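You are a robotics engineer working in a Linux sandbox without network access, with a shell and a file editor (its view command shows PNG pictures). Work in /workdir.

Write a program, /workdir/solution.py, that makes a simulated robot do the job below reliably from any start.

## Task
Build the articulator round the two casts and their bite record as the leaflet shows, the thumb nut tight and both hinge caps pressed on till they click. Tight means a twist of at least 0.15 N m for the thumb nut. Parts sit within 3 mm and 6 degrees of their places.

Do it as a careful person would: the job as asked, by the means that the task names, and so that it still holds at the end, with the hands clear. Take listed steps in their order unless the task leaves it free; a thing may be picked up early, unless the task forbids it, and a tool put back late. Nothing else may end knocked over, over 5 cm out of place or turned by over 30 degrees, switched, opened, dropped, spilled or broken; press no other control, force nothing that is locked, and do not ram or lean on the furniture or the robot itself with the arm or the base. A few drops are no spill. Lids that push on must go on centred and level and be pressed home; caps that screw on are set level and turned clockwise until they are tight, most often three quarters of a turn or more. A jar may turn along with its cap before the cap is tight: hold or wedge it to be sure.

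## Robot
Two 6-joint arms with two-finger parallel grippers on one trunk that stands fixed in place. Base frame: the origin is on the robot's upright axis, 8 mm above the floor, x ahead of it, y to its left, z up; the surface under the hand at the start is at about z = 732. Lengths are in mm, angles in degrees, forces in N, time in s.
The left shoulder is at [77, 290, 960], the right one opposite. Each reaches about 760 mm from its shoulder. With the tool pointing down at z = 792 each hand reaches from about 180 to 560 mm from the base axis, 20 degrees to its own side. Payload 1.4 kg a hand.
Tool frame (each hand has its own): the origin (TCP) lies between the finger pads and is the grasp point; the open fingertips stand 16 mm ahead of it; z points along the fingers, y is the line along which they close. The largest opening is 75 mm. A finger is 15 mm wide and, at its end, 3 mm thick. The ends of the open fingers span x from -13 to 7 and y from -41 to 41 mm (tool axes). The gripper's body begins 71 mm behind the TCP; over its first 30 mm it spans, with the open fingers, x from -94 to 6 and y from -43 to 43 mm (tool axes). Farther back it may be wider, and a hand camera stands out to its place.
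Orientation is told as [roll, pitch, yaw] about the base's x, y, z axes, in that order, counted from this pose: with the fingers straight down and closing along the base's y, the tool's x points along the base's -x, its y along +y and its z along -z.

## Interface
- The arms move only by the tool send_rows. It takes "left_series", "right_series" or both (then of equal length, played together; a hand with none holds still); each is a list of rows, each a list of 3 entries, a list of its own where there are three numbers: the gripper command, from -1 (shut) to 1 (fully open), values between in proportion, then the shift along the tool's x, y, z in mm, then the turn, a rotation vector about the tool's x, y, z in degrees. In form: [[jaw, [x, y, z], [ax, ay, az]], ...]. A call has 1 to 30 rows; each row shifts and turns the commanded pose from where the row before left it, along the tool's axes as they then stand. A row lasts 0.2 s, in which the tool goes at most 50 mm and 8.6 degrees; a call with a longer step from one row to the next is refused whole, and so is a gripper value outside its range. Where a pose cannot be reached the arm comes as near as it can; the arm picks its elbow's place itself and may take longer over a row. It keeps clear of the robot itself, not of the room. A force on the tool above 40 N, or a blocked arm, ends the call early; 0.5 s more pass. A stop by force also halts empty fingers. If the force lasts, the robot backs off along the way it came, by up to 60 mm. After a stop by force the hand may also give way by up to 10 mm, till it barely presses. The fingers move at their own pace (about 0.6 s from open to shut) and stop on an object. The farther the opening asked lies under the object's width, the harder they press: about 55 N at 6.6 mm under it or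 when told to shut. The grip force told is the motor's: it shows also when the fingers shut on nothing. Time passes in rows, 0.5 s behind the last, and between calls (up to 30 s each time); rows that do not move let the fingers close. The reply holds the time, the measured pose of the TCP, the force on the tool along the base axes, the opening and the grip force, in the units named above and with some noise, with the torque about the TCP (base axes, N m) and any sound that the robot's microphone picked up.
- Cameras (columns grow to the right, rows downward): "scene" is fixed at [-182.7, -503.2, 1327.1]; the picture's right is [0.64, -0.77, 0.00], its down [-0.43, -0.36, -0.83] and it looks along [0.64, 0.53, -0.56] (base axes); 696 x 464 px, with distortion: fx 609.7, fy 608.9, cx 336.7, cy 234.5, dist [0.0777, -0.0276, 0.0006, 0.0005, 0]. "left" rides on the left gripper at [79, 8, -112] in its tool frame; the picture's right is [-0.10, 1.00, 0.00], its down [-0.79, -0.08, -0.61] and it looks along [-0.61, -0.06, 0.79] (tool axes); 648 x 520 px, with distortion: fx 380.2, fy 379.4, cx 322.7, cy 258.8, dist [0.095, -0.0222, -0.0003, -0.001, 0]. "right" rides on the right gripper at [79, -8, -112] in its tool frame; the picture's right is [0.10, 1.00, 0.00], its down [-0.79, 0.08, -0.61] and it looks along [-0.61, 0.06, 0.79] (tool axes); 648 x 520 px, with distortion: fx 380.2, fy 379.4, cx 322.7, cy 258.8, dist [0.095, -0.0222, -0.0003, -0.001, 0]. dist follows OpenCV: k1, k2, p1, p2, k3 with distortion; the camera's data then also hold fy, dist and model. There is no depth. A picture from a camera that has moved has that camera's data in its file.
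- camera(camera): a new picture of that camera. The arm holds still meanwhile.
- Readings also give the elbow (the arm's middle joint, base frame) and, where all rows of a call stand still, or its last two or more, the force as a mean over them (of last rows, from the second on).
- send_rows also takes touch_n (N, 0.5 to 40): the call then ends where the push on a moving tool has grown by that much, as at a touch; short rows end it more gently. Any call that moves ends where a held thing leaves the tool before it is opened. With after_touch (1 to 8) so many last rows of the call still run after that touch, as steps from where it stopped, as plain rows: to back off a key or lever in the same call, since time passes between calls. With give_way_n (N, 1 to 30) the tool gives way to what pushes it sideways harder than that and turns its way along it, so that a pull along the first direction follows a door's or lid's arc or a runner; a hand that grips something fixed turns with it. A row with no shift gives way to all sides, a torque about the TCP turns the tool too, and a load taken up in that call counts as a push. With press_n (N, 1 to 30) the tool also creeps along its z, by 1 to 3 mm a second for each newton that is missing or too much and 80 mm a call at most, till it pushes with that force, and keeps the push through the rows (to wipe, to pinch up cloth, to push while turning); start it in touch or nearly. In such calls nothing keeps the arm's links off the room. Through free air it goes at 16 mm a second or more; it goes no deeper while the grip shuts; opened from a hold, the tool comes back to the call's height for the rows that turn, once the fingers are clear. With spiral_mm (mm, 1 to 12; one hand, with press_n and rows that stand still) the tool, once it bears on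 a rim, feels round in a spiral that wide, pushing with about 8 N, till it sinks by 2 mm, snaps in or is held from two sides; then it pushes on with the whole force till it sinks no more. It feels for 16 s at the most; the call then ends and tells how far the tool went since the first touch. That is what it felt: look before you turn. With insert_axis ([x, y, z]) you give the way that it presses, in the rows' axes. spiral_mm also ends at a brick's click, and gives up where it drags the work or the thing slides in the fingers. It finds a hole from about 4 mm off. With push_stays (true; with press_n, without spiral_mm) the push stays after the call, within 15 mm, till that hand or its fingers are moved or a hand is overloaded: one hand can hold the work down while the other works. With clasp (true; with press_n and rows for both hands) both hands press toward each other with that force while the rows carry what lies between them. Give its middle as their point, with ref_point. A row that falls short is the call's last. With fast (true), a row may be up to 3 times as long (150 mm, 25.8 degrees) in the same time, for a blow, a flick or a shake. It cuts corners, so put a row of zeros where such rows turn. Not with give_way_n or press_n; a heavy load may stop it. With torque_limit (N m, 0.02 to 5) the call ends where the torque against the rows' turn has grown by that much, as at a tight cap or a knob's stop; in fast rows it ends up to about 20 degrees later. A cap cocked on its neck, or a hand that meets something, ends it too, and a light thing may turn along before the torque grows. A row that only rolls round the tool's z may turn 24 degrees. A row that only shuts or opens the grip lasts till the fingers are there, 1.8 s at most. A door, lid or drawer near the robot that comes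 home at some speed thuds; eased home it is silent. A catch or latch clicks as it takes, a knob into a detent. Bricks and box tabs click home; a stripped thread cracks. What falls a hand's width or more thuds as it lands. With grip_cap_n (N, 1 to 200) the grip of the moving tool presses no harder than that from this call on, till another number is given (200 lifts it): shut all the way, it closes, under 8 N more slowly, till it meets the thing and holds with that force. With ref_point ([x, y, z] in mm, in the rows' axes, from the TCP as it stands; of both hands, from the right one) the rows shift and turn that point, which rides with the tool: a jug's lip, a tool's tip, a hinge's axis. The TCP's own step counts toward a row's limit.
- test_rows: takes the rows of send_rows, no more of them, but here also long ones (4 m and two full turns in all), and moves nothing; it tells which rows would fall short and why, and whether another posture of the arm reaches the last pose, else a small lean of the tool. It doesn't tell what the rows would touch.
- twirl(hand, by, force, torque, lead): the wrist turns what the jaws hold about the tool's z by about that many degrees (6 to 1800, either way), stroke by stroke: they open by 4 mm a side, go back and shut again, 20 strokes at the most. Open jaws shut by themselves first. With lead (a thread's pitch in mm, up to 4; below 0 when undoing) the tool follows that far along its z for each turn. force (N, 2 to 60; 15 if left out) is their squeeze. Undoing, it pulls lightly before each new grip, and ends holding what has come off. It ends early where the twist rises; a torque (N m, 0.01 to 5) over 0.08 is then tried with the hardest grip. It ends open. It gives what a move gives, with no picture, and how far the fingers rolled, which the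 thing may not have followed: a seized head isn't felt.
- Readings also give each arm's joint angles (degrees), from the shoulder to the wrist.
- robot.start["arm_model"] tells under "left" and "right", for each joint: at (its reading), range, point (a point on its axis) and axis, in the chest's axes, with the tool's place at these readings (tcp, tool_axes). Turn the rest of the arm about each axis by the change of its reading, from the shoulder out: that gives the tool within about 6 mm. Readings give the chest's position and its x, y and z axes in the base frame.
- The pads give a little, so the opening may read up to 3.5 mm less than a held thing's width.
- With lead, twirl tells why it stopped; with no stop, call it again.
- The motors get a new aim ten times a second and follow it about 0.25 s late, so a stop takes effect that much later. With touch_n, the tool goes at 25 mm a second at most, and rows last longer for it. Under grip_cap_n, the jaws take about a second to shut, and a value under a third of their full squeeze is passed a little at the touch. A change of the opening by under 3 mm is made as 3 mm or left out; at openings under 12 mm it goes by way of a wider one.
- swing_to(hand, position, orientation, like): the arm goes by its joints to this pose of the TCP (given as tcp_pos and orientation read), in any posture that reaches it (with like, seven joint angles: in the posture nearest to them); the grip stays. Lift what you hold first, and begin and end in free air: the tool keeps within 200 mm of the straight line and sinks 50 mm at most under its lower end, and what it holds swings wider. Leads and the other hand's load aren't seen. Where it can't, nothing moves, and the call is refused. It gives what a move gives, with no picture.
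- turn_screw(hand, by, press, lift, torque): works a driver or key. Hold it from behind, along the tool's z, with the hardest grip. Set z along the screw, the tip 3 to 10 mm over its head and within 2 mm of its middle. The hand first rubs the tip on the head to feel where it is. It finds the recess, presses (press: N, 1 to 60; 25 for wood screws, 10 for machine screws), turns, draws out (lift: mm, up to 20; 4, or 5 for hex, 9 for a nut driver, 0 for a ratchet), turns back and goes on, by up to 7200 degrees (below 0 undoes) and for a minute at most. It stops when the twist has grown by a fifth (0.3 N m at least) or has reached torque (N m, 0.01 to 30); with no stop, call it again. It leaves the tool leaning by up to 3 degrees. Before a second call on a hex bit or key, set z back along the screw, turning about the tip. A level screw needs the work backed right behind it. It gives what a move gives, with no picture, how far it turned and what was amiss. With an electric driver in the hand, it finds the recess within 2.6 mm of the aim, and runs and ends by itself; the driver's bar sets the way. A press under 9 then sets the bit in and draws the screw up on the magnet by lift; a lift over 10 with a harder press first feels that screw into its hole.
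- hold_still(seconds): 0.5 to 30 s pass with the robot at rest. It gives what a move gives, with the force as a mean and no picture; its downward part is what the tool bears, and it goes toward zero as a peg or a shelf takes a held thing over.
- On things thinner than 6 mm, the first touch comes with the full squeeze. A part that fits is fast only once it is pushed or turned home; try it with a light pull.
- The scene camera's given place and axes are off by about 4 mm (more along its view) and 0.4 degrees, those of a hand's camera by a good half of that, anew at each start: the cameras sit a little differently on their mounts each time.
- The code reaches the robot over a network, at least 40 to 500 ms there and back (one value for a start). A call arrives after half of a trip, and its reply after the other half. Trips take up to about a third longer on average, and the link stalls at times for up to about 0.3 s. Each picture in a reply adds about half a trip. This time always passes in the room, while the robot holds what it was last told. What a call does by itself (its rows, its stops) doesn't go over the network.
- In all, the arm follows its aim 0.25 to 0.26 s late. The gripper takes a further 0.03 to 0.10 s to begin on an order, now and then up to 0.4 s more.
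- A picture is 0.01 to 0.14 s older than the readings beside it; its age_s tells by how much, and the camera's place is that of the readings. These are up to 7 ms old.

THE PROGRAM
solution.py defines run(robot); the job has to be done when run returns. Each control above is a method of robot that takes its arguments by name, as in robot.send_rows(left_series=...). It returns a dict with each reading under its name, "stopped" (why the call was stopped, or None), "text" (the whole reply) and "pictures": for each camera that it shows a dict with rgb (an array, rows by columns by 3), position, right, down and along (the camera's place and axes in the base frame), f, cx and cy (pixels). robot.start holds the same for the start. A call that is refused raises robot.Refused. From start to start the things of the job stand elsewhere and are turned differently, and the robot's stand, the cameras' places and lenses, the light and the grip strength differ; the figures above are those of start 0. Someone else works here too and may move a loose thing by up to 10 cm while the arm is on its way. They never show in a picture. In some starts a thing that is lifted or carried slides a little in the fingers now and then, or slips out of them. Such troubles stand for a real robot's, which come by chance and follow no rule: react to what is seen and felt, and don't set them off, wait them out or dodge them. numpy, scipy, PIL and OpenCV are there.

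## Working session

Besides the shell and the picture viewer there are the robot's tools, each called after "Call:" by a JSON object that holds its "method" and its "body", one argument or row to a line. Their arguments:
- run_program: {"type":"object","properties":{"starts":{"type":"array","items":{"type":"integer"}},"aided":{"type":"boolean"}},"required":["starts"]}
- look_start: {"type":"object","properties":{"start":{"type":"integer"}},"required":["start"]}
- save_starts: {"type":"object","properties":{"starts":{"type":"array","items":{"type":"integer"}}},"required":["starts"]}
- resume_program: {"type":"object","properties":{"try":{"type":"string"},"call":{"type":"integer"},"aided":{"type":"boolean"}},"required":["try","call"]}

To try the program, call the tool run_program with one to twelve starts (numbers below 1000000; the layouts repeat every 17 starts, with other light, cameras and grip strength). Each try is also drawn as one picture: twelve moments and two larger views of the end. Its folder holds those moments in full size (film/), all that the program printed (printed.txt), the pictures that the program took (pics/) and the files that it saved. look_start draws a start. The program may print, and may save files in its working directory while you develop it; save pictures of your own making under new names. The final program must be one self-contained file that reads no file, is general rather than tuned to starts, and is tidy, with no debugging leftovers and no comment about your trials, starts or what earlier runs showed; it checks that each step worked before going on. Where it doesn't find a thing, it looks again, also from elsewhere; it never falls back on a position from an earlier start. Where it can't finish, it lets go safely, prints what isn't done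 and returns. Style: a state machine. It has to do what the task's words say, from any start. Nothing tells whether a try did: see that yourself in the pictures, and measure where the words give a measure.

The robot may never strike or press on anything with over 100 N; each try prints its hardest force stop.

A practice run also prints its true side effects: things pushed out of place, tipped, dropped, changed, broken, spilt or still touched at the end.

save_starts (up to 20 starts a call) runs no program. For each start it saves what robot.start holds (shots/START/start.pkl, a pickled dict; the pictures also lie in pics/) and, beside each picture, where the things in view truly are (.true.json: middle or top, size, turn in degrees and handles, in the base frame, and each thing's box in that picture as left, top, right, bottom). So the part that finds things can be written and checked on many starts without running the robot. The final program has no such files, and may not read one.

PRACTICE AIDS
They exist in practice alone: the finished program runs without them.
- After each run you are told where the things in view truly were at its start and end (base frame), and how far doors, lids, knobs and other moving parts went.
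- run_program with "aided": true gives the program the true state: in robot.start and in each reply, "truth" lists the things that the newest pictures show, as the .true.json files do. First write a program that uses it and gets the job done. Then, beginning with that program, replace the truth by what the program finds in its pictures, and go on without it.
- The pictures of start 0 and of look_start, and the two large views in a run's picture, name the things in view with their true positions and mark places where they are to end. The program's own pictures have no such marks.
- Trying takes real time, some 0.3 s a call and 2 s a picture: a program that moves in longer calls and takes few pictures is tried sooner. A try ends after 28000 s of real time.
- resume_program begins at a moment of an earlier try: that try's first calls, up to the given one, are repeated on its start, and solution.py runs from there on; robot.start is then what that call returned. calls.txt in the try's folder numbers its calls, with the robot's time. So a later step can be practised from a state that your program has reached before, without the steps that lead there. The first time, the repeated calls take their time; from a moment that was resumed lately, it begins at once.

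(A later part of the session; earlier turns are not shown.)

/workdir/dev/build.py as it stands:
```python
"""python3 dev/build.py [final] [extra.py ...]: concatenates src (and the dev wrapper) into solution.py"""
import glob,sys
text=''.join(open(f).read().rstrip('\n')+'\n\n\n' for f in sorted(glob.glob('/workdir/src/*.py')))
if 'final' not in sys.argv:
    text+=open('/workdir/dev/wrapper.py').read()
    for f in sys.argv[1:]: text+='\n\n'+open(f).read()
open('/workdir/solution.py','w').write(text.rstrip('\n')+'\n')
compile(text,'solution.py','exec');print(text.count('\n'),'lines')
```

Call:
{"method": "run_program", "body": {
  "starts": [5000,5001,5002,5003,5004,5005,5006,5007,5008,5009],
  "aided": true
}}

```text
start 5000: the program ran to its end; ended at 1678 s after 844 calls; force stops 0; side effects: none; picture: runs/057_start5000/film.png
truly, at the start (base frame, mm): incisal table middle [363.0, 120.0, 759.0], turned 28.0 degrees; mounting plate middle [459.0, 166.0, 758.0], turned -92.0 degrees; yellow lower cast middle [439.0, 263.0, 768.0], turned 55.0 degrees; bite record middle [325.0, 293.0, 753.0], turned 116.0 degrees; green upper cast middle [549.0, 162.0, 778.0], turned -101.0 degrees; fork post middle [563.0, -285.0, 815.0], turned -94.0 degrees; fork post middle [556.0, -385.0, 815.0], turned -94.0 degrees; articulator arm middle [405.0, -202.0, 754.0], turned -97.0 degrees; incisal pin middle [560.0, -337.0, 810.0], turned -94.0 degrees; hinge cap middle [470.0, -313.0, 755.0], turned 94.0 degrees; hinge cap middle [481.0, -450.0, 755.0], turned -65.0 degrees; thumb nut middle [308.0, -66.0, 755.0], turned 131.0 degrees; articulator frame middle [447.0, -7.0, 762.0], turned -94.0 degrees; post stand middle [560.0, -335.0, 763.0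], turned -94.0 degrees; articulator leaflet middle [698.0, -22.0, 880.0], turned -95.0 degrees
truly, at the end (base frame, mm): incisal table middle [385.0, -3.0, 769.0], turned 7.0 degrees; mounting plate middle [456.0, -7.0, 768.0], turned -95.0 degrees; yellow lower cast middle [455.0, -7.0, 791.0], turned -96.0 degrees; bite record middle [453.0, -7.0, 812.0], turned -95.0 degrees; green upper cast middle [455.0, -8.0, 844.0], turned -94.0 degrees; fork post middle [517.0, 44.0, 813.0], turned -94.0 degrees; fork post middle [509.0, -66.0, 813.0], turned -94.0 degrees; articulator arm middle [446.0, -7.0, 856.0], turned -94.0 degrees; incisal pin middle [385.0, -3.0, 830.0], turned -28.0 degrees; hinge cap middle [517.0, 44.0, 870.0], turned 130.0 degrees; hinge cap middle [509.0, -66.0, 870.0], turned 6.0 degrees; thumb nut middle [455.0, -8.0, 869.0], turned 131.0 degrees; model tongue middle [475.0, 488.0, 769.0], turned -94.0 degrees; disinfectant spray bottle trigger middle [524.0, -633.0, 1098.0], turned to -0.0 degrees (shut 0.0, open 20.0); disinfectant spray bottle middle [522.0, -664.0, 1030.0], turned -94.0 degrees; post stand middle [558.0, -335.0, 763.0], turned -94.0 degrees
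truly, parts that move: disinfectant spray bottle trigger turns from 0 (shut) to 20 (open) degrees: -0 at the start, -0 to -0 on the way, -0 at the end
approach, incisal table: it is no longer there
the thumb nut stands against a twist of 0.54 N m
the left cap has clicked
the right cap has clicked
calls 844 pics 174 clock 1677 cpu 160

start 5001: the program ran to its end; ended at 1851 s after 976 calls; force stops 0; side effects: none; picture: runs/057_start5001/film.png
truly, at the start (base frame, mm): incisal table middle [423.0, 180.0, 760.0], turned -90.0 degrees; mounting plate middle [619.0, 318.0, 759.0], turned 123.0 degrees; yellow lower cast middle [513.0, 386.0, 769.0], turned -58.0 degrees; bite record middle [477.0, 270.0, 755.0], turned 47.0 degrees; green upper cast middle [566.0, 172.0, 779.0], turned -118.0 degrees; fork post middle [554.0, -94.0, 816.0], turned -97.0 degrees; fork post middle [541.0, -193.0, 816.0], turned -97.0 degrees; articulator arm middle [450.0, -306.0, 755.0], turned 92.0 degrees; incisal pin middle [548.0, -146.0, 811.0], turned -97.0 degrees; hinge cap middle [436.0, -87.0, 757.0], turned -163.0 degrees; hinge cap middle [383.0, -184.0, 757.0], turned 162.0 degrees; thumb nut middle [370.0, -73.0, 756.0], turned 155.0 degrees; post stand middle [547.0, -144.0, 764.0], turned -97.0 degrees; articulator frame middle [529.0, 44.0, 763.0], turned -97.0 degrees
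truly, at the end (base frame, mm): incisal table middle [468.0, 51.0, 770.0], turned -106.0 degrees; mounting plate middle [539.0, 43.0, 769.0], turned 83.0 degrees; yellow lower cast middle [538.0, 43.0, 792.0], turned -98.0 degrees; bite record middle [535.0, 43.0, 813.0], turned -98.0 degrees; green upper cast middle [537.0, 43.0, 845.0], turned -97.0 degrees; fork post middle [601.0, 91.0, 814.0], turned -96.0 degrees; fork post middle [589.0, -18.0, 814.0], turned -97.0 degrees; articulator arm middle [529.0, 44.0, 857.0], turned -97.0 degrees; incisal pin middle [468.0, 50.0, 831.0], turned -74.0 degrees; hinge cap middle [601.0, 91.0, 872.0], turned -166.0 degrees; hinge cap middle [589.0, -18.0, 872.0], turned -160.0 degrees; thumb nut middle [538.0, 43.0, 870.0], turned 166.0 degrees; disinfectant spray bottle trigger middle [579.0, -585.0, 1099.0], turned to -0.0 degrees (shut 0.0, open 20.0); disinfectant spray bottle middle [575.0, -615.0, 1032.0], turned -97.0 degrees; model tongue middle [579.0, 537.0, 770.0], turned -97.0 degrees; model molar middle [512.0, 637.0, 779.0], turned -97.0 degrees
truly, parts that move: disinfectant spray bottle trigger turns from 0 (shut) to 20 (open) degrees: -0 at the start, -0 to -0 on the way, -0 at the end
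the thumb nut stands against a twist of 0.54 N m
the left cap has clicked
the right cap has clicked
calls 976 pics 211 clock 1851 cpu 224

start 5002: the program ran to its end; ended at 1794 s after 930 calls; force stops 0; side effects: none; picture: runs/057_start5002/film.png
truly, at the start (base frame, mm): incisal table middle [659.0, 384.0, 757.0], turned 149.0 degrees; mounting plate middle [490.0, 427.0, 756.0], turned 76.0 degrees; yellow lower cast middle [530.0, 248.0, 765.0], turned 56.0 degrees; bite record middle [337.0, 382.0, 751.0], turned -79.0 degrees; green upper cast middle [356.0, 252.0, 776.0], turned -41.0 degrees; fork post middle [546.0, -159.0, 813.0], turned -80.0 degrees; fork post middle [564.0, -258.0, 813.0], turned -80.0 degrees; articulator arm middle [382.0, -86.0, 752.0], turned -65.0 degrees; incisal pin middle [556.0, -210.0, 808.0], turned -80.0 degrees; hinge cap middle [695.0, -281.0, 753.0], turned -157.0 degrees; hinge cap middle [421.0, -313.0, 753.0], turned 104.0 degrees; thumb nut middle [538.0, -66.0, 753.0], turned -169.0 degrees; articulator frame middle [450.0, 104.0, 760.0], turned -91.0 degrees; disinfectant spray bottle middle [562.0, -548.0, 1028.0], turned -91.0 degrees; disinfectant spray bottle trigger middle [563.0, -517.0, 1096.0], turned to -0.0 degrees (shut 0.0, open 20.0); articulator leaflet middle [698.0, 107.0, 878.0], turned -91.0 degrees
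truly, at the end (base frame, mm): incisal table middle [388.0, 104.0, 767.0], turned 142.0 degrees; mounting plate middle [460.0, 104.0, 766.0], turned 88.0 degrees; yellow lower cast middle [459.0, 104.0, 788.0], turned -93.0 degrees; bite record middle [456.0, 103.0, 810.0], turned -91.0 degrees; green upper cast middle [460.0, 104.0, 841.0], turned -92.0 degrees; fork post middle [517.0, 158.0, 811.0], turned -91.0 degrees; fork post middle [516.0, 48.0, 811.0], turned -91.0 degrees; articulator arm middle [449.0, 104.0, 854.0], turned -91.0 degrees; incisal pin middle [388.0, 104.0, 828.0], turned -33.0 degrees; hinge cap middle [516.0, 48.0, 868.0], turned -143.0 degrees; hinge cap middle [517.0, 158.0, 868.0], turned -171.0 degrees; thumb nut middle [460.0, 104.0, 867.0], turned -159.0 degrees; disinfectant spray bottle trigger middle [563.0, -517.0, 1096.0], turned to -0.0 degrees (shut 0.0, open 20.0); disinfectant spray bottle middle [562.0, -548.0, 1028.0], turned -91.0 degrees; model tongue middle [450.0, 599.0, 767.0], turned -91.0 degrees; model molar middle [374.0, 692.0, 775.0], turned -91.0 degrees
truly, parts that move: disinfectant spray bottle trigger turns from 0 (shut) to 20 (open) degrees: -0 at the start, -0 to -0 on the way, -0 at the end
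lift, bite record: stopped: stopped in row 7 (left hand): the held thing left the tool; the commanded pose is now the measured one
bring, bite record: it is not seen in the fingers
the thumb nut stands against a twist of 0.54 N m
the left cap has clicked
the right cap has clicked
calls 930 pics 193 clock 1794 cpu 196

start 5003: the program ran to its end; ended at 1854 s after 934 calls; force stops 1, the hardest at 40 N; side effects: none; picture: runs/057_start5003/film.png
truly, at the start (base frame, mm): incisal table middle [371.0, 287.0, 749.0], turned -155.0 degrees; mounting plate middle [323.0, 181.0, 748.0], turned 80.0 degrees; yellow lower cast middle [502.0, 357.0, 758.0], turned -138.0 degrees; bite record middle [498.0, 249.0, 743.0], turned 172.0 degrees; green upper cast middle [415.0, 199.0, 768.0], turned 171.0 degrees; fork post middle [563.0, -170.0, 805.0], turned -83.0 degrees; fork post middle [575.0, -269.0, 805.0], turned -83.0 degrees; articulator arm middle [419.0, -157.0, 744.0], turned 135.0 degrees; incisal pin middle [569.0, -221.0, 800.0], turned -83.0 degrees; hinge cap middle [375.0, -316.0, 745.0], turned 83.0 degrees; hinge cap middle [458.0, -339.0, 745.0], turned -165.0 degrees; thumb nut middle [519.0, 156.0, 745.0], turned -19.0 degrees; model molar middle [348.0, 627.0, 767.0], turned -88.0 degrees; model tongue middle [429.0, 539.0, 759.0], turned -88.0 degrees; model incisor middle [400.0, 629.0, 770.0], turned -88.0 degrees; model canine middle [452.0, 631.0, 771.0], turned -88.0 degrees
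truly, at the end (base frame, mm): incisal table middle [395.0, 42.0, 759.0], turned 163.0 degrees; mounting plate middle [466.0, 44.0, 758.0], turned 91.0 degrees; yellow lower cast middle [465.0, 44.0, 781.0], turned -89.0 degrees; bite record middle [462.0, 45.0, 802.0], turned -88.0 degrees; green upper cast middle [464.0, 45.0, 834.0], turned -89.0 degrees; fork post middle [521.0, 101.0, 803.0], turned -89.0 degrees; fork post middle [524.0, -9.0, 803.0], turned -89.0 degrees; articulator arm middle [455.0, 44.0, 846.0], turned -89.0 degrees; incisal pin middle [394.0, 43.0, 820.0], turned -18.0 degrees; hinge cap middle [523.0, -9.0, 861.0], turned 79.0 degrees; hinge cap middle [521.0, 101.0, 861.0], turned -131.0 degrees; thumb nut middle [465.0, 45.0, 859.0], turned 114.0 degrees; model tongue middle [429.0, 539.0, 759.0], turned -88.0 degrees; disinfectant spray bottle middle [605.0, -600.0, 1020.0], turned -88.0 degrees; tooth stand middle [424.0, 658.0, 753.0], turned -88.0 degrees; model premolar middle [504.0, 634.0, 768.0], turned -88.0 degrees
truly, parts that move: disinfectant spray bottle trigger turns from 0 (shut) to 20 (open) degrees: -0 at the start, -0 to -0 on the way, -0 at the end
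grip, bite record: it has moved
the thumb nut stands against a twist of 0.46 N m
tighten, thumb nut: stopped: stopped in row 2 (left hand): the force on the tool passed its limit at 40 N (the readings are from after the stop); the commanded pose is now the measured one
the thumb nut stands against a twist of 0.50 N m
the left cap has clicked
the right cap has clicked
calls 934 pics 190 clock 1854 cpu 190

start 5004: the program ran to its end; ended at 1950 s after 935 calls; force stops 0; side effects: none; picture: runs/057_start5004/film.png
truly, at the start (base frame, mm): incisal table middle [397.0, 318.0, 752.0], turned 95.0 degrees; mounting plate middle [310.0, 147.0, 751.0], turned -172.0 degrees; yellow lower cast middle [481.0, 201.0, 760.0], turned 135.0 degrees; bite record middle [291.0, 63.0, 746.0], turned 100.0 degrees; green upper cast middle [582.0, 293.0, 771.0], turned -25.0 degrees; fork post middle [538.0, -212.0, 808.0], turned -91.0 degrees; fork post middle [536.0, -312.0, 808.0], turned -91.0 degrees; articulator arm middle [401.0, -176.0, 747.0], turned -109.0 degrees; incisal pin middle [538.0, -264.0, 803.0], turned -91.0 degrees; hinge cap middle [683.0, -315.0, 748.0], turned 109.0 degrees; hinge cap middle [662.0, -397.0, 748.0], turned -138.0 degrees; thumb nut middle [309.0, -40.0, 748.0], turned 18.0 degrees; articulator frame middle [430.0, 2.0, 755.0], turned -90.0 degrees; disinfectant spray bottle trigger middle [548.0, -618.0, 1091.0], turned to -0.0 degrees (shut 0.0, open 20.0); disinfectant spray bottle middle [547.0, -648.0, 1023.0], turned -90.0 degrees; post stand middle [537.0, -262.0, 756.0], turned -91.0 degrees
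truly, at the end (base frame, mm): incisal table middle [368.0, 3.0, 762.0], turned 42.0 degrees; mounting plate middle [439.0, 3.0, 761.0], turned -91.0 degrees; yellow lower cast middle [439.0, 3.0, 783.0], turned -93.0 degrees; bite record middle [437.0, 3.0, 805.0], turned -93.0 degrees; green upper cast middle [439.0, 4.0, 836.0], turned -92.0 degrees; fork post middle [497.0, 57.0, 806.0], turned -90.0 degrees; fork post middle [496.0, -53.0, 806.0], turned -90.0 degrees; articulator arm middle [429.0, 4.0, 849.0], turned -91.0 degrees; incisal pin middle [369.0, 4.0, 823.0], turned -9.0 degrees; hinge cap middle [497.0, 57.0, 863.0], turned 153.0 degrees; hinge cap middle [496.0, -53.0, 863.0], turned -101.0 degrees; thumb nut middle [440.0, 4.0, 862.0], turned -10.0 degrees; model tongue middle [425.0, 498.0, 762.0], turned -90.0 degrees; model molar middle [348.0, 590.0, 770.0], turned -90.0 degrees; model incisor middle [400.0, 590.0, 773.0], turned -90.0 degrees; disinfectant spray bottle trigger middle [548.0, -618.0, 1091.0], turned to -0.0 degrees (shut 0.0, open 20.0)
truly, parts that move: disinfectant spray bottle trigger turns from 0 (shut) to 20 (open) degrees: -0 at the start, -0 to -0 on the way, -0 at the end
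lift, upper cast: stopped: stopped in row 8 (left hand): the held thing left the tool; the commanded pose is now the measured one
approach, upper cast: it is no longer there
lift, upper cast: stopped: stopped in row 9 (left hand): the held thing left the tool; the commanded pose is now the measured one
the thumb nut stands against a twist of 0.47 N m
the left cap has clicked
the right cap has clicked
calls 935 pics 193 clock 1950 cpu 223

start 5005: the program ran to its end; ended at 1728 s after 933 calls; force stops 0; side effects: none; picture: runs/057_start5005/film.png
truly, at the start (base frame, mm): incisal table middle [379.0, 191.0, 757.0], turned 39.0 degrees; mounting plate middle [544.0, 230.0, 756.0], turned -95.0 degrees; yellow lower cast middle [305.0, 43.0, 766.0], turned -20.0 degrees; bite record middle [394.0, 385.0, 751.0], turned -10.0 degrees; green upper cast middle [614.0, 363.0, 776.0], turned 77.0 degrees; fork post middle [573.0, -145.0, 813.0], turned -95.0 degrees; fork post middle [565.0, -244.0, 813.0], turned -95.0 degrees; articulator arm middle [436.0, -128.0, 752.0], turned -86.0 degrees; incisal pin middle [570.0, -197.0, 808.0], turned -95.0 degrees; hinge cap middle [456.0, -237.0, 753.0], turned 74.0 degrees; hinge cap middle [696.0, -256.0, 753.0], turned -37.0 degrees; thumb nut middle [339.0, 246.0, 753.0], turned -135.0 degrees; articulator frame middle [450.0, 63.0, 760.0], turned -86.0 degrees; disinfectant spray bottle middle [613.0, -578.0, 1028.0], turned -86.0 degrees; articulator leaflet middle [700.0, 79.0, 879.0], turned -86.0 degrees; post stand middle [569.0, -195.0, 761.0], turned -95.0 degrees
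truly, at the end (base frame, mm): incisal table middle [388.0, 60.0, 767.0], turned 14.0 degrees; mounting plate middle [459.0, 64.0, 766.0], turned -87.0 degrees; yellow lower cast middle [458.0, 64.0, 789.0], turned -88.0 degrees; bite record middle [456.0, 64.0, 810.0], turned -88.0 degrees; green upper cast middle [458.0, 63.0, 842.0], turned -87.0 degrees; fork post middle [513.0, 122.0, 811.0], turned -86.0 degrees; fork post middle [520.0, 12.0, 811.0], turned -86.0 degrees; articulator arm middle [449.0, 63.0, 854.0], turned -87.0 degrees; incisal pin middle [388.0, 60.0, 828.0], turned -58.0 degrees; hinge cap middle [513.0, 122.0, 869.0], turned 105.0 degrees; hinge cap middle [520.0, 12.0, 869.0], turned -13.0 degrees; thumb nut middle [458.0, 63.0, 867.0], turned 176.0 degrees; model tongue middle [411.0, 557.0, 767.0], turned -86.0 degrees; model molar middle [327.0, 644.0, 775.0], turned -86.0 degrees; model incisor middle [379.0, 647.0, 778.0], turned -86.0 degrees; disinfectant spray bottle middle [613.0, -578.0, 1028.0], turned -86.0 degrees
truly, parts that move: disinfectant spray bottle trigger turns from 0 (shut) to 20 (open) degrees: -0 at the start, -0 to -0 on the way, -0 at the end
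the thumb nut stands against a twist of 0.55 N m
the left cap has clicked
the right cap has clicked
lift, incisal pin: stopped: stopped in row 8 (right hand): the held thing left the tool; the commanded pose is now the measured one
calls 933 pics 198 clock 1728 cpu 184

start 5006: the program ran to its end; ended at 1676 s after 923 calls; force stops 0; side effects: none; picture: runs/057_start5006/film.png
truly, at the start (base frame, mm): incisal table middle [398.0, 266.0, 751.0], turned 53.0 degrees; mounting plate middle [397.0, 349.0, 750.0], turned 108.0 degrees; yellow lower cast middle [338.0, 187.0, 760.0], turned -36.0 degrees; bite record middle [525.0, 318.0, 745.0], turned 69.0 degrees; green upper cast middle [543.0, 157.0, 770.0], turned -101.0 degrees; fork post middle [591.0, -234.0, 807.0], turned -107.0 degrees; fork post middle [562.0, -329.0, 807.0], turned -107.0 degrees; articulator arm middle [375.0, -198.0, 746.0], turned -61.0 degrees; incisal pin middle [577.0, -283.0, 802.0], turned -107.0 degrees; hinge cap middle [517.0, -425.0, 747.0], turned -4.0 degrees; hinge cap middle [503.0, -286.0, 747.0], turned -94.0 degrees; thumb nut middle [525.0, -85.0, 747.0], turned 85.0 degrees; post stand middle [576.0, -281.0, 755.0], turned -107.0 degrees; articulator frame middle [471.0, 34.0, 754.0], turned -94.0 degrees
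truly, at the end (base frame, mm): incisal table middle [409.0, 38.0, 761.0], turned 23.0 degrees; mounting plate middle [480.0, 34.0, 760.0], turned 85.0 degrees; yellow lower cast middle [480.0, 34.0, 783.0], turned -96.0 degrees; bite record middle [478.0, 33.0, 804.0], turned -95.0 degrees; green upper cast middle [481.0, 33.0, 836.0], turned -95.0 degrees; fork post middle [541.0, 84.0, 805.0], turned -94.0 degrees; fork post middle [534.0, -25.0, 805.0], turned -94.0 degrees; articulator arm middle [471.0, 34.0, 848.0], turned -94.0 degrees; incisal pin middle [410.0, 38.0, 822.0], turned -41.0 degrees; hinge cap middle [534.0, -25.0, 863.0], turned 104.0 degrees; hinge cap middle [541.0, 84.0, 863.0], turned -74.0 degrees; thumb nut middle [481.0, 33.0, 861.0], turned 88.0 degrees; disinfectant spray bottle trigger middle [548.0, -592.0, 1090.0], turned to -0.0 degrees (shut 0.0, open 20.0); disinfectant spray bottle middle [546.0, -623.0, 1022.0], turned -94.0 degrees; model tongue middle [499.0, 529.0, 761.0], turned -94.0 degrees; model incisor middle [480.0, 622.0, 772.0], turned -94.0 degrees
truly, parts that move: disinfectant spray bottle trigger turns from 0 (shut) to 20 (open) degrees: -0 at the start, -0 to -0 on the way, -0 at the end
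the thumb nut stands against a twist of 0.44 N m
the left cap has clicked
the right cap has clicked
calls 923 pics 194 clock 1676 cpu 178

start 5007: the program ran to its end; ended at 1689 s after 864 calls; force stops 0; side effects: none; picture: runs/057_start5007/film.png
truly, at the start (base frame, mm): incisal table middle [262.0, -23.0, 742.0], turned -163.0 degrees; mounting plate middle [280.0, 218.0, 741.0], turned -80.0 degrees; yellow lower cast middle [355.0, 312.0, 751.0], turned 24.0 degrees; bite record middle [453.0, 382.0, 737.0], turned 68.0 degrees; green upper cast middle [481.0, 229.0, 762.0], turned -107.0 degrees; fork post middle [510.0, -153.0, 798.0], turned -89.0 degrees; fork post middle [512.0, -253.0, 798.0], turned -89.0 degrees; articulator arm middle [384.0, -87.0, 737.0], turned -89.0 degrees; incisal pin middle [512.0, -205.0, 794.0], turned -89.0 degrees; hinge cap middle [428.0, -190.0, 739.0], turned 178.0 degrees; hinge cap middle [595.0, -211.0, 739.0], turned 22.0 degrees; thumb nut middle [520.0, -78.0, 738.0], turned -18.0 degrees; disinfectant spray bottle middle [522.0, -561.0, 1014.0], turned -91.0 degrees; disinfectant spray bottle trigger middle [522.0, -531.0, 1082.0], turned to -0.0 degrees (shut 0.0, open 20.0); articulator frame middle [410.0, 91.0, 745.0], turned -91.0 degrees; post stand middle [511.0, -203.0, 746.0], turned -89.0 degrees
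truly, at the end (base frame, mm): incisal table middle [348.0, 91.0, 752.0], turned -140.0 degrees; mounting plate middle [419.0, 91.0, 751.0], turned -92.0 degrees; yellow lower cast middle [419.0, 90.0, 774.0], turned -93.0 degrees; bite record middle [416.0, 90.0, 795.0], turned -91.0 degrees; green upper cast middle [419.0, 91.0, 827.0], turned -92.0 degrees; fork post middle [477.0, 145.0, 796.0], turned -91.0 degrees; fork post middle [475.0, 34.0, 796.0], turned -91.0 degrees; articulator arm middle [409.0, 91.0, 839.0], turned -91.0 degrees; incisal pin middle [348.0, 91.0, 814.0], turned -17.0 degrees; hinge cap middle [477.0, 145.0, 854.0], turned -156.0 degrees; hinge cap middle [475.0, 34.0, 854.0], turned 41.0 degrees; thumb nut middle [419.0, 91.0, 852.0], turned -6.0 degrees; disinfectant spray bottle trigger middle [522.0, -531.0, 1082.0], turned to -0.0 degrees (shut 0.0, open 20.0); disinfectant spray bottle middle [522.0, -561.0, 1014.0], turned -91.0 degrees; post stand middle [509.0, -203.0, 746.0], turned -90.0 degrees; articulator frame middle [410.0, 91.0, 745.0], turned -91.0 degrees
truly, parts that move: disinfectant spray bottle trigger turns from 0 (shut) to 20 (open) degrees: -0 at the start, -0 to -0 on the way, -0 at the end
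the thumb nut stands against a twist of 0.55 N m
the left cap has clicked
the right cap has clicked
calls 864 pics 178 clock 1689 cpu 182

start 5008: the program ran to its end; ended at 1770 s after 883 calls; force stops 0; side effects: none; picture: runs/057_start5008/film.png
truly, at the start (base frame, mm): incisal table middle [409.0, 375.0, 749.0], turned 55.0 degrees; mounting plate middle [412.0, 283.0, 748.0], turned -72.0 degrees; yellow lower cast middle [335.0, 398.0, 758.0], turned 14.0 degrees; bite record middle [490.0, 406.0, 744.0], turned -119.0 degrees; green upper cast middle [511.0, 295.0, 768.0], turned -60.0 degrees; fork post middle [619.0, -122.0, 805.0], turned -79.0 degrees; fork post middle [639.0, -220.0, 805.0], turned -79.0 degrees; articulator arm middle [495.0, -87.0, 744.0], turned -85.0 degrees; incisal pin middle [630.0, -172.0, 800.0], turned -79.0 degrees; hinge cap middle [328.0, -54.0, 746.0], turned 97.0 degrees; hinge cap middle [356.0, -5.0, 746.0], turned 156.0 degrees; thumb nut middle [294.0, 259.0, 745.0], turned 48.0 degrees; articulator frame middle [453.0, 136.0, 752.0], turned -89.0 degrees; model tongue middle [441.0, 631.0, 759.0], turned -89.0 degrees; post stand middle [629.0, -171.0, 753.0], turned -79.0 degrees
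truly, at the end (base frame, mm): incisal table middle [391.0, 135.0, 759.0], turned 27.0 degrees; mounting plate middle [463.0, 136.0, 758.0], turned -90.0 degrees; yellow lower cast middle [462.0, 136.0, 781.0], turned -91.0 degrees; bite record middle [459.0, 136.0, 802.0], turned -90.0 degrees; green upper cast middle [461.0, 136.0, 834.0], turned -91.0 degrees; fork post middle [519.0, 191.0, 803.0], turned -90.0 degrees; fork post middle [520.0, 81.0, 803.0], turned -90.0 degrees; articulator arm middle [452.0, 136.0, 846.0], turned -90.0 degrees; incisal pin middle [391.0, 135.0, 820.0], turned -33.0 degrees; hinge cap middle [520.0, 81.0, 861.0], turned 122.0 degrees; hinge cap middle [519.0, 191.0, 861.0], turned -175.0 degrees; thumb nut middle [461.0, 136.0, 859.0], turned 69.0 degrees; disinfectant spray bottle middle [581.0, -513.0, 1021.0], turned -89.0 degrees; model tongue middle [441.0, 631.0, 759.0], turned -89.0 degrees; articulator frame middle [453.0, 136.0, 752.0], turned -90.0 degrees; model molar middle [362.0, 722.0, 768.0], turned -89.0 degrees
truly, parts that move: disinfectant spray bottle trigger turns from 0 (shut) to 20 (open) degrees: -0 at the start, -0 to -0 on the way, -0 at the end
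the thumb nut stands against a twist of 0.48 N m
the left cap has clicked
the right cap has clicked
calls 883 pics 171 clock 1770 cpu 169

start 5009: the program ran to its end; ended at 1958 s after 868 calls; force stops 0; side effects: none; picture: runs/057_start5009/film.png
truly, at the start (base frame, mm): incisal table middle [305.0, 273.0, 744.0], turned -4.0 degrees; mounting plate middle [374.0, 326.0, 743.0], turned -68.0 degrees; yellow lower cast middle [396.0, 421.0, 753.0], turned -178.0 degrees; bite record middle [452.0, 331.0, 739.0], turned -90.0 degrees; green upper cast middle [479.0, 506.0, 764.0], turned 119.0 degrees; fork post middle [503.0, -68.0, 800.0], turned -91.0 degrees; fork post middle [502.0, -168.0, 800.0], turned -91.0 degrees; articulator arm middle [339.0, -226.0, 739.0], turned -95.0 degrees; incisal pin middle [503.0, -120.0, 796.0], turned -91.0 degrees; hinge cap middle [339.0, -41.0, 741.0], turned -51.0 degrees; hinge cap middle [712.0, -116.0, 741.0], turned 159.0 degrees; thumb nut middle [509.0, 43.0, 740.0], turned -118.0 degrees; disinfectant spray bottle middle [532.0, -478.0, 1016.0], turned -91.0 degrees; articulator frame middle [419.0, 173.0, 747.0], turned -91.0 degrees; post stand middle [503.0, -118.0, 748.0], turned -91.0 degrees; articulator leaflet middle [662.0, 175.0, 866.0], turned -89.0 degrees
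truly, at the end (base frame, mm): incisal table middle [357.0, 174.0, 754.0], turned -24.0 degrees; mounting plate middle [428.0, 174.0, 753.0], turned -91.0 degrees; yellow lower cast middle [427.0, 174.0, 776.0], turned -93.0 degrees; bite record middle [424.0, 173.0, 797.0], turned -90.0 degrees; green upper cast middle [426.0, 174.0, 829.0], turned -91.0 degrees; fork post middle [486.0, 228.0, 798.0], turned -90.0 degrees; fork post middle [484.0, 117.0, 798.0], turned -91.0 degrees; articulator arm middle [417.0, 173.0, 841.0], turned -91.0 degrees; incisal pin middle [356.0, 174.0, 816.0], turned -57.0 degrees; hinge cap middle [484.0, 117.0, 856.0], turned -21.0 degrees; hinge cap middle [486.0, 228.0, 856.0], turned -141.0 degrees; thumb nut middle [427.0, 174.0, 854.0], turned -95.0 degrees; disinfectant spray bottle trigger middle [533.0, -447.0, 1084.0], turned to -0.0 degrees (shut 0.0, open 20.0); disinfectant spray bottle middle [532.0, -478.0, 1016.0], turned -91.0 degrees; articulator frame middle [419.0, 173.0, 747.0], turned -91.0 degrees; model tongue middle [417.0, 669.0, 755.0], turned -91.0 degrees
truly, parts that move: disinfectant spray bottle trigger turns from 0 (shut) to 20 (open) degrees: -0 at the start, -0 to -0 on the way, -0 at the end
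approach, thumb nut: it is no longer there
the thumb nut stands against a twist of 0.53 N m
the left cap has clicked
the right cap has clicked
calls 868 pics 177 clock 1958 cpu 173
```

```bash
cd /workdir; python3 dev/build.py final; python3 dev/near.py 057 | sed 's/ \+/ /g' | cut -c1-600; dev/py trueup.py 057 | sed 's/np.float64//g' | cut -c1-150; n=$(grep -n "passed its limit" runs/057_start5003/log.txt | head -1 | cut -d: -f1); sed -n "$((n-48)),$((n+8))p" runs/057_start5003/log.txt | grep -v surprise | cut -c1-200
```

```text
2745 lines
057_start5000 
057_start5001 
057_start5002 BRING left post #318 #320 err [-0.2 1.3 -3. 1.5 -0.2 0. ] q3 29 | BRING arm #403 #404 err [ 0. 3.6 -8.5 4.4 -0.5 -0.6] q3 16
057_start5003 APPROACH right cap #794 frame [ -4.8 -14.7 -2.4 -0.3 0. -1.6]
057_start5004 SEARCH upper cast #309 frame [-1.6 7.4 -3. 0.4 0. 0.2]
057_start5005 
057_start5006 
057_start5007 
057_start5008 
057_start5009 
057_start5000 upper cast 6 h 0.94 [(1.25), (1.22), (1.19), (1.22), (5.1), (1.21)] xy 2.4 1.2
057_start5002 upper cast 6 h 0.15 [(0.16), (0.2), (0.21), (0.2), (0.22), (0.32)] xy 2.3 0.8
057_start5002 thumb nut 6 h 5.34 [(5.47), (5.39), (5.34), (5.33), (5.35), (5.37)] xy 2.4 1.7
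057_start5005 upper cast 5 h 0.15 [(2.65), (2.61), (1.38), (0.99), (4.27)] xy 2.1 0.9
057_start5006 bite record 5 h 0.54 [(2.31), (2.34), (2.27), (3.72), (3.52)] xy 1.6 0.3
057_start5007 arm 6 h 1.42 [(1.67), (1.87), (2.04), (2.19), (2.31), (2.42)] xy 1.8 1.1
057_start5008 arm 6 h 0.06 [(0.24), (0.19), (0.15), (0.22), (1.24), (2.79)] xy 1.2 1.0
incisal table 10 with creeps 0 mean n 0.0 h before 0.5 max 1.1 after 0.5 max 1.1 xy 0.74 max 1.19 -> 0.74 max 1.19
mounting plate 10 with creeps 0 mean n 0.0 h before 0.6 max 0.8 after 0.6 max 0.8 xy 0.56 max 0.84 -> 0.56 max 0.84
lower cast 10 with creeps 3 mean n 0.5 h before 0.7 max 0.9 after 0.8 max 1.1 xy 0.64 max 1.07 -> 0.49 max 0.99
bite record 10 with creeps 5 mean n 1.6 h before 0.5 max 0.9 after 0.9 max 3.5 xy 0.85 max 1.57 -> 0.77 max 1.74
upper cast 10 with creeps 8 mean n 2.9 h before 0.5 max 1.0 after 1.4 max 4.3 xy 1.64 max 2.41 -> 0.95 max 1.43
post 20 with creeps 0 mean n 0.0 h before 0.7 max 1.8 after 0.7 max 1.8 xy 0.62 max 2.42 -> 0.62 max 2.42
arm 10 with creeps 6 mean n 2.3 h before 0.6 max 1.9 after 1.0 max 2.8 xy 1.05 max 1.83 -> 0.79 max 1.18
thumb nut 10 with creeps 2 mean n 0.7 h before 5.7 max 6.9 after 5.7 max 6.9 xy 0.91 max 2.38 -> 0.74 max 1.70
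cap 20 with creeps 6 mean n 0.5 h before 0.7 max 1.5 after 0.8 max 2.3 xy 0.78 max 2.00 -> 0.61 max 1.04
incisal pin 10 with creeps 0 mean n 0.0 h before -0.3 max 0.6 after -0.3 max 0.6 xy 1.35 max 2.94 -> 1.35 max 2.94
      NUT [-0.9 -1.1 -0.1  0.7 -0.5 -0.3] [-0.1 -0.6  0.2  0.   0.3 -0.5] [-0.6 -0.6 -0.3  0.5 -0.  -0.9] [-0.5 -0.6  0.1 -0.2 -0.1 -3.3]
TIGHTEN thumb nut #669 t=1318 cpu=131
    tighten #670 moved [-0.6  0.4 -1.3  0.1  0.2  0. ] lag6 -0.02 F [-3.8  1.7  4.6] T [-0.04 -0.07 -0.06] 24.80
    tighten #671 moved [  5.    3.3  -0.6   0.6  -0.4 -23.3] lag6 -1.25 F [ 3.6 -2.   6.5] T [-0.02 -0.04  0.04] 23.20
    tighten #672 moved [  1.3  -1.7   0.2  -0.3  -0.3 -22.5] lag6 -2.77 F [ 4.1 -1.8  6.1] T [0.09 0.05 0.05] 23.20
    tighten #673 moved [ -0.1  -1.8  -0.5   0.    0.1 -23.3] lag6 -3.53 F [ 3.7 -1.9  6.5] T [0.04 0.02 0.19] 23.60
    tighten #674 moved [-0.2 -0.3 -0.   0.1 -0.  -5.3] lag6 -2.72 F [ 4.1 -2.8  6.5] T [ 0.   -0.02  0.26] 23.20
    tighten #675 moved [-0.3 -0.2 -0.   0.  -0.1 -4. ] lag6 -3.09 F [ 2.1 -1.8  5.5] T [-0.08  0.    0.33] 23.20
    tighten #676 moved [ 0.2 -0.1 -0.2  0.1 -0.  -4.3] lag6 -3.19 F [-1.2  0.5  5.4] T [-0.03 -0.01  0.39] 23.20
    tighten #677 moved [-0.1 -0.3 -0.7  0.2  0.3 -4. ] lag6 -3.60 F [-3.9  0.1  5.6] T [ 0.01 -0.05  0.43] 23.20
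    tighten #678 moved [ 0.3  0.  -0.1  0.2  0.2 -1.3] lag6 -3.50 F [-2.8  0.6  6.4] T [0.03 0.06 0.42] 23.20
    tighten #679 moved [ 0.1 -0.1  0.   0.  -0.  -1. ] lag6 -3.48 F [-2.5  1.3  6.5] T [0.   0.   0.46] 23.20
CENTRE_ARM thumb nut #680 t=1333 cpu=131
  look #681 p141 l 1.2s ffra 89/26, ssta 97/77, mpla 79/34, lcas 93/48, brec 90/39, ucas 93/53, lpos 80/90, aarm 82/68, tnut 92/96, lcap 99/52, ipin 94/53
      NUT [-0.9  1.9 -0.4  0.  -0.6 -0.3] [-0.3  1.8  0.2 -0.2 -0.1 -4.1] [-0.1  1.7 -0.1 -0.3 -1.2 -9.7] [-0.3  1.3 -0.  -0.1 -0.2 -4.7]
OPEN_NUT thumb nut #681 t=1333 cpu=132
    jaws #682 (40.0,) 40.30 0.0 F [-1.3  1.4 -0.3]
GRIP_NUT thumb nut #682 t=1336 cpu=132
    follow #683 l 3 [461.  53. 870.] q [32. 43. 69. 52. 88.  3.] err [ 0.18  0.14 -0.11 -0.22  0.14  0.06] load [ 0.16  0.48 -1.66  0.6   0.1   0.19] fr [0.36 1.6  0.84 0.5  0.62 0.77]
  look #684 p142 l 0.7s ffra 90/34, ssta 97/54, mpla 86/47, lcas 98/46, brec 93/39, ucas 89/53, lpos 84/86, rpos 84/41, aarm 89/71, tnut 93/100, lcap 99/54
      NUT [-0.6  1.9 -0.1 -0.1 -0.5 -0.3] [ 0.2  1.2  0.2 -0.   0.3 -1.2] [ 0.1  1.7 -0.2 -0.1 -0.7 -7.7] [-0.4  1.5  0.   0.1 -0.2 -4.5]
    creep #685 [ 0.2  1.2  0.3 -0.1  0.2  0.1] -> [-0.2  0.9  0.3 -0.1  0.3  0.1] dq [-0.01  0.02 -0.   -0.04  0.26 -0.06] F [-1.1  1.   0.1]
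    jaws #686 (0, 17.5) 24.80 15.2 F [-0.2  0.2  0. ]
SLACKEN thumb nut #686 t=1344 cpu=133
    follow #687 l 5 [462.  50. 870.] q [32. 45. 66. 56. 97. 38.] err [ 0.2   0.51 -0.86  0.19  0.14 -0.37] load [ 0.16  0.48 -1.66  0.6   0.18  0.19] fr [0.36 1.61 0.84 0.49 0.64 0.77]
STRAIGHTEN_CAST thumb nut #687 t=1347 cpu=133
  look #688 p143 l 1.1s ffra 93/36, llea 76/22, ssta 98/37, mpla 94/21, lcas 95/25, brec 87/26, ucas 89/63, lpos 88/83, rpos 73/63, aarm 87/48, tnut 91/82
      NUT [-1.1 -0.2 -0.2  0.2 -0.8 -0.3] [-0.4 -1.5  0.3  0.2 -0.1  3.4] [-0.3 -0.3 -0.2 -0.1 -0.4 -2.2] [-1.   1.3 -0.  -0.  -0.1 -3.8]
    follow #689 l 3 [462.  49. 870.] q [32. 46. 64. 58. 98. 47.] err [ 0.07  0.26 -0.11 -0.01  0.08 -0.27] load [ 0.16  0.48 -1.66  0.6   0.18  0.19] fr [0.36 1.62 0.83 0.48 0.64 0.77]
  look #690 p144 l 0.9s ffra 90/40, llea 92/28, ssta 98/20, mpla 94/29, lcas 88/39, brec 60/30, ucas 94/64, lpos 89/61, rpos 74/84, aarm 88/50, tnut 94/82
      NUT [-1.  -0.9 -0.3  0.3 -0.9 -0.3] [-0.4 -2.2  0.4  0.2 -0.   3.7] [-0.4 -0.7 -0.1  0.3 -0.3 -1.3] [-0.9  0.7 -0.  -0.  -0.1 -3.6]
    follow #691 l 3 [462.  49. 870.] q [ 32.  46.  62.  61. 100.  55.] err [-0.    0.43 -0.25  0.11  0.02 -0.37] load [ 0.16  0.48 -1.66  0.6   0.18  0.19] fr [0.36 1.62 0.83 0.48 0.64 0.77]
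  look #692 p145 l 1.3s ffra 91/33, llea 95/35, lcas 96/30, brec 98/27, ucas 84/64, lpos 91/36, rpos 62/84, aarm 77/50, tnut 91/76
      NUT [-1.1 -0.9 -0.3  0.5 -0.9 -0.3] [-1.  -1.   0.4  0.5  0.2  1.9] [-0.8 -0.6 -0.1  0.4 -0.5  1.5] [-1.4  0.5 -0.   0.  -0.1 -2.4]
TIGHTEN thumb nut #692 t=1354 cpu=136
    tighten #693 moved [-0.4  0.2 -1.6  0.1  0.2 -0. ] lag6 -0.01 F [-1.3  0.9  5. ] T [-0.18 -0.12 -0.06] 23.20
    tighten #694 moved [ -0.8  -0.4   0.3  -0.3  -0.4 -21.9] lag6 -3.01 F [ 2.5 -1.9  6. ] T [0.   0.07 0.11] 23.60
   #695 send_rows {'stopped': 'stopped in row 2 (left hand): the force on the tool passed its limit at 40 N (the readings are from after the stop); the commanded pose is now the measured one', 'stops 
  SETBACK Setback('stopped: stopped in row 2 (left hand): the force on the tool passed its limit at 40 N (the readings are from after the stop); the commanded pose is now the measured one')
RECOVER thumb nut #695 t=1359 cpu=136
   #696 swing_to {'stops so far': '1, the hardest at 40 N'}
   #697 send_rows {'stops so far': '1, the hardest at 40 N'}
    jaws #697 (39.2,) 39.40 0.1 F [-0.8  0.2 -0.3]
   #698 send_rows {'stops so far': '1, the hardest at 40 N'}
    follow #698 l 6 [468.  48. 903.] q [32. 43. 60. 60. 95. 29.] err [ 0.06  0.37 -1.1   0.32 -0.   -0.01] load [ 0.16  0.36 -1.11  0.43  0.18  0.19] fr [0.36 1.64 0.71 0.45 0.64 0.77]
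LOOK_AGAIN thumb nut #698 t=1364 cpu=136
```

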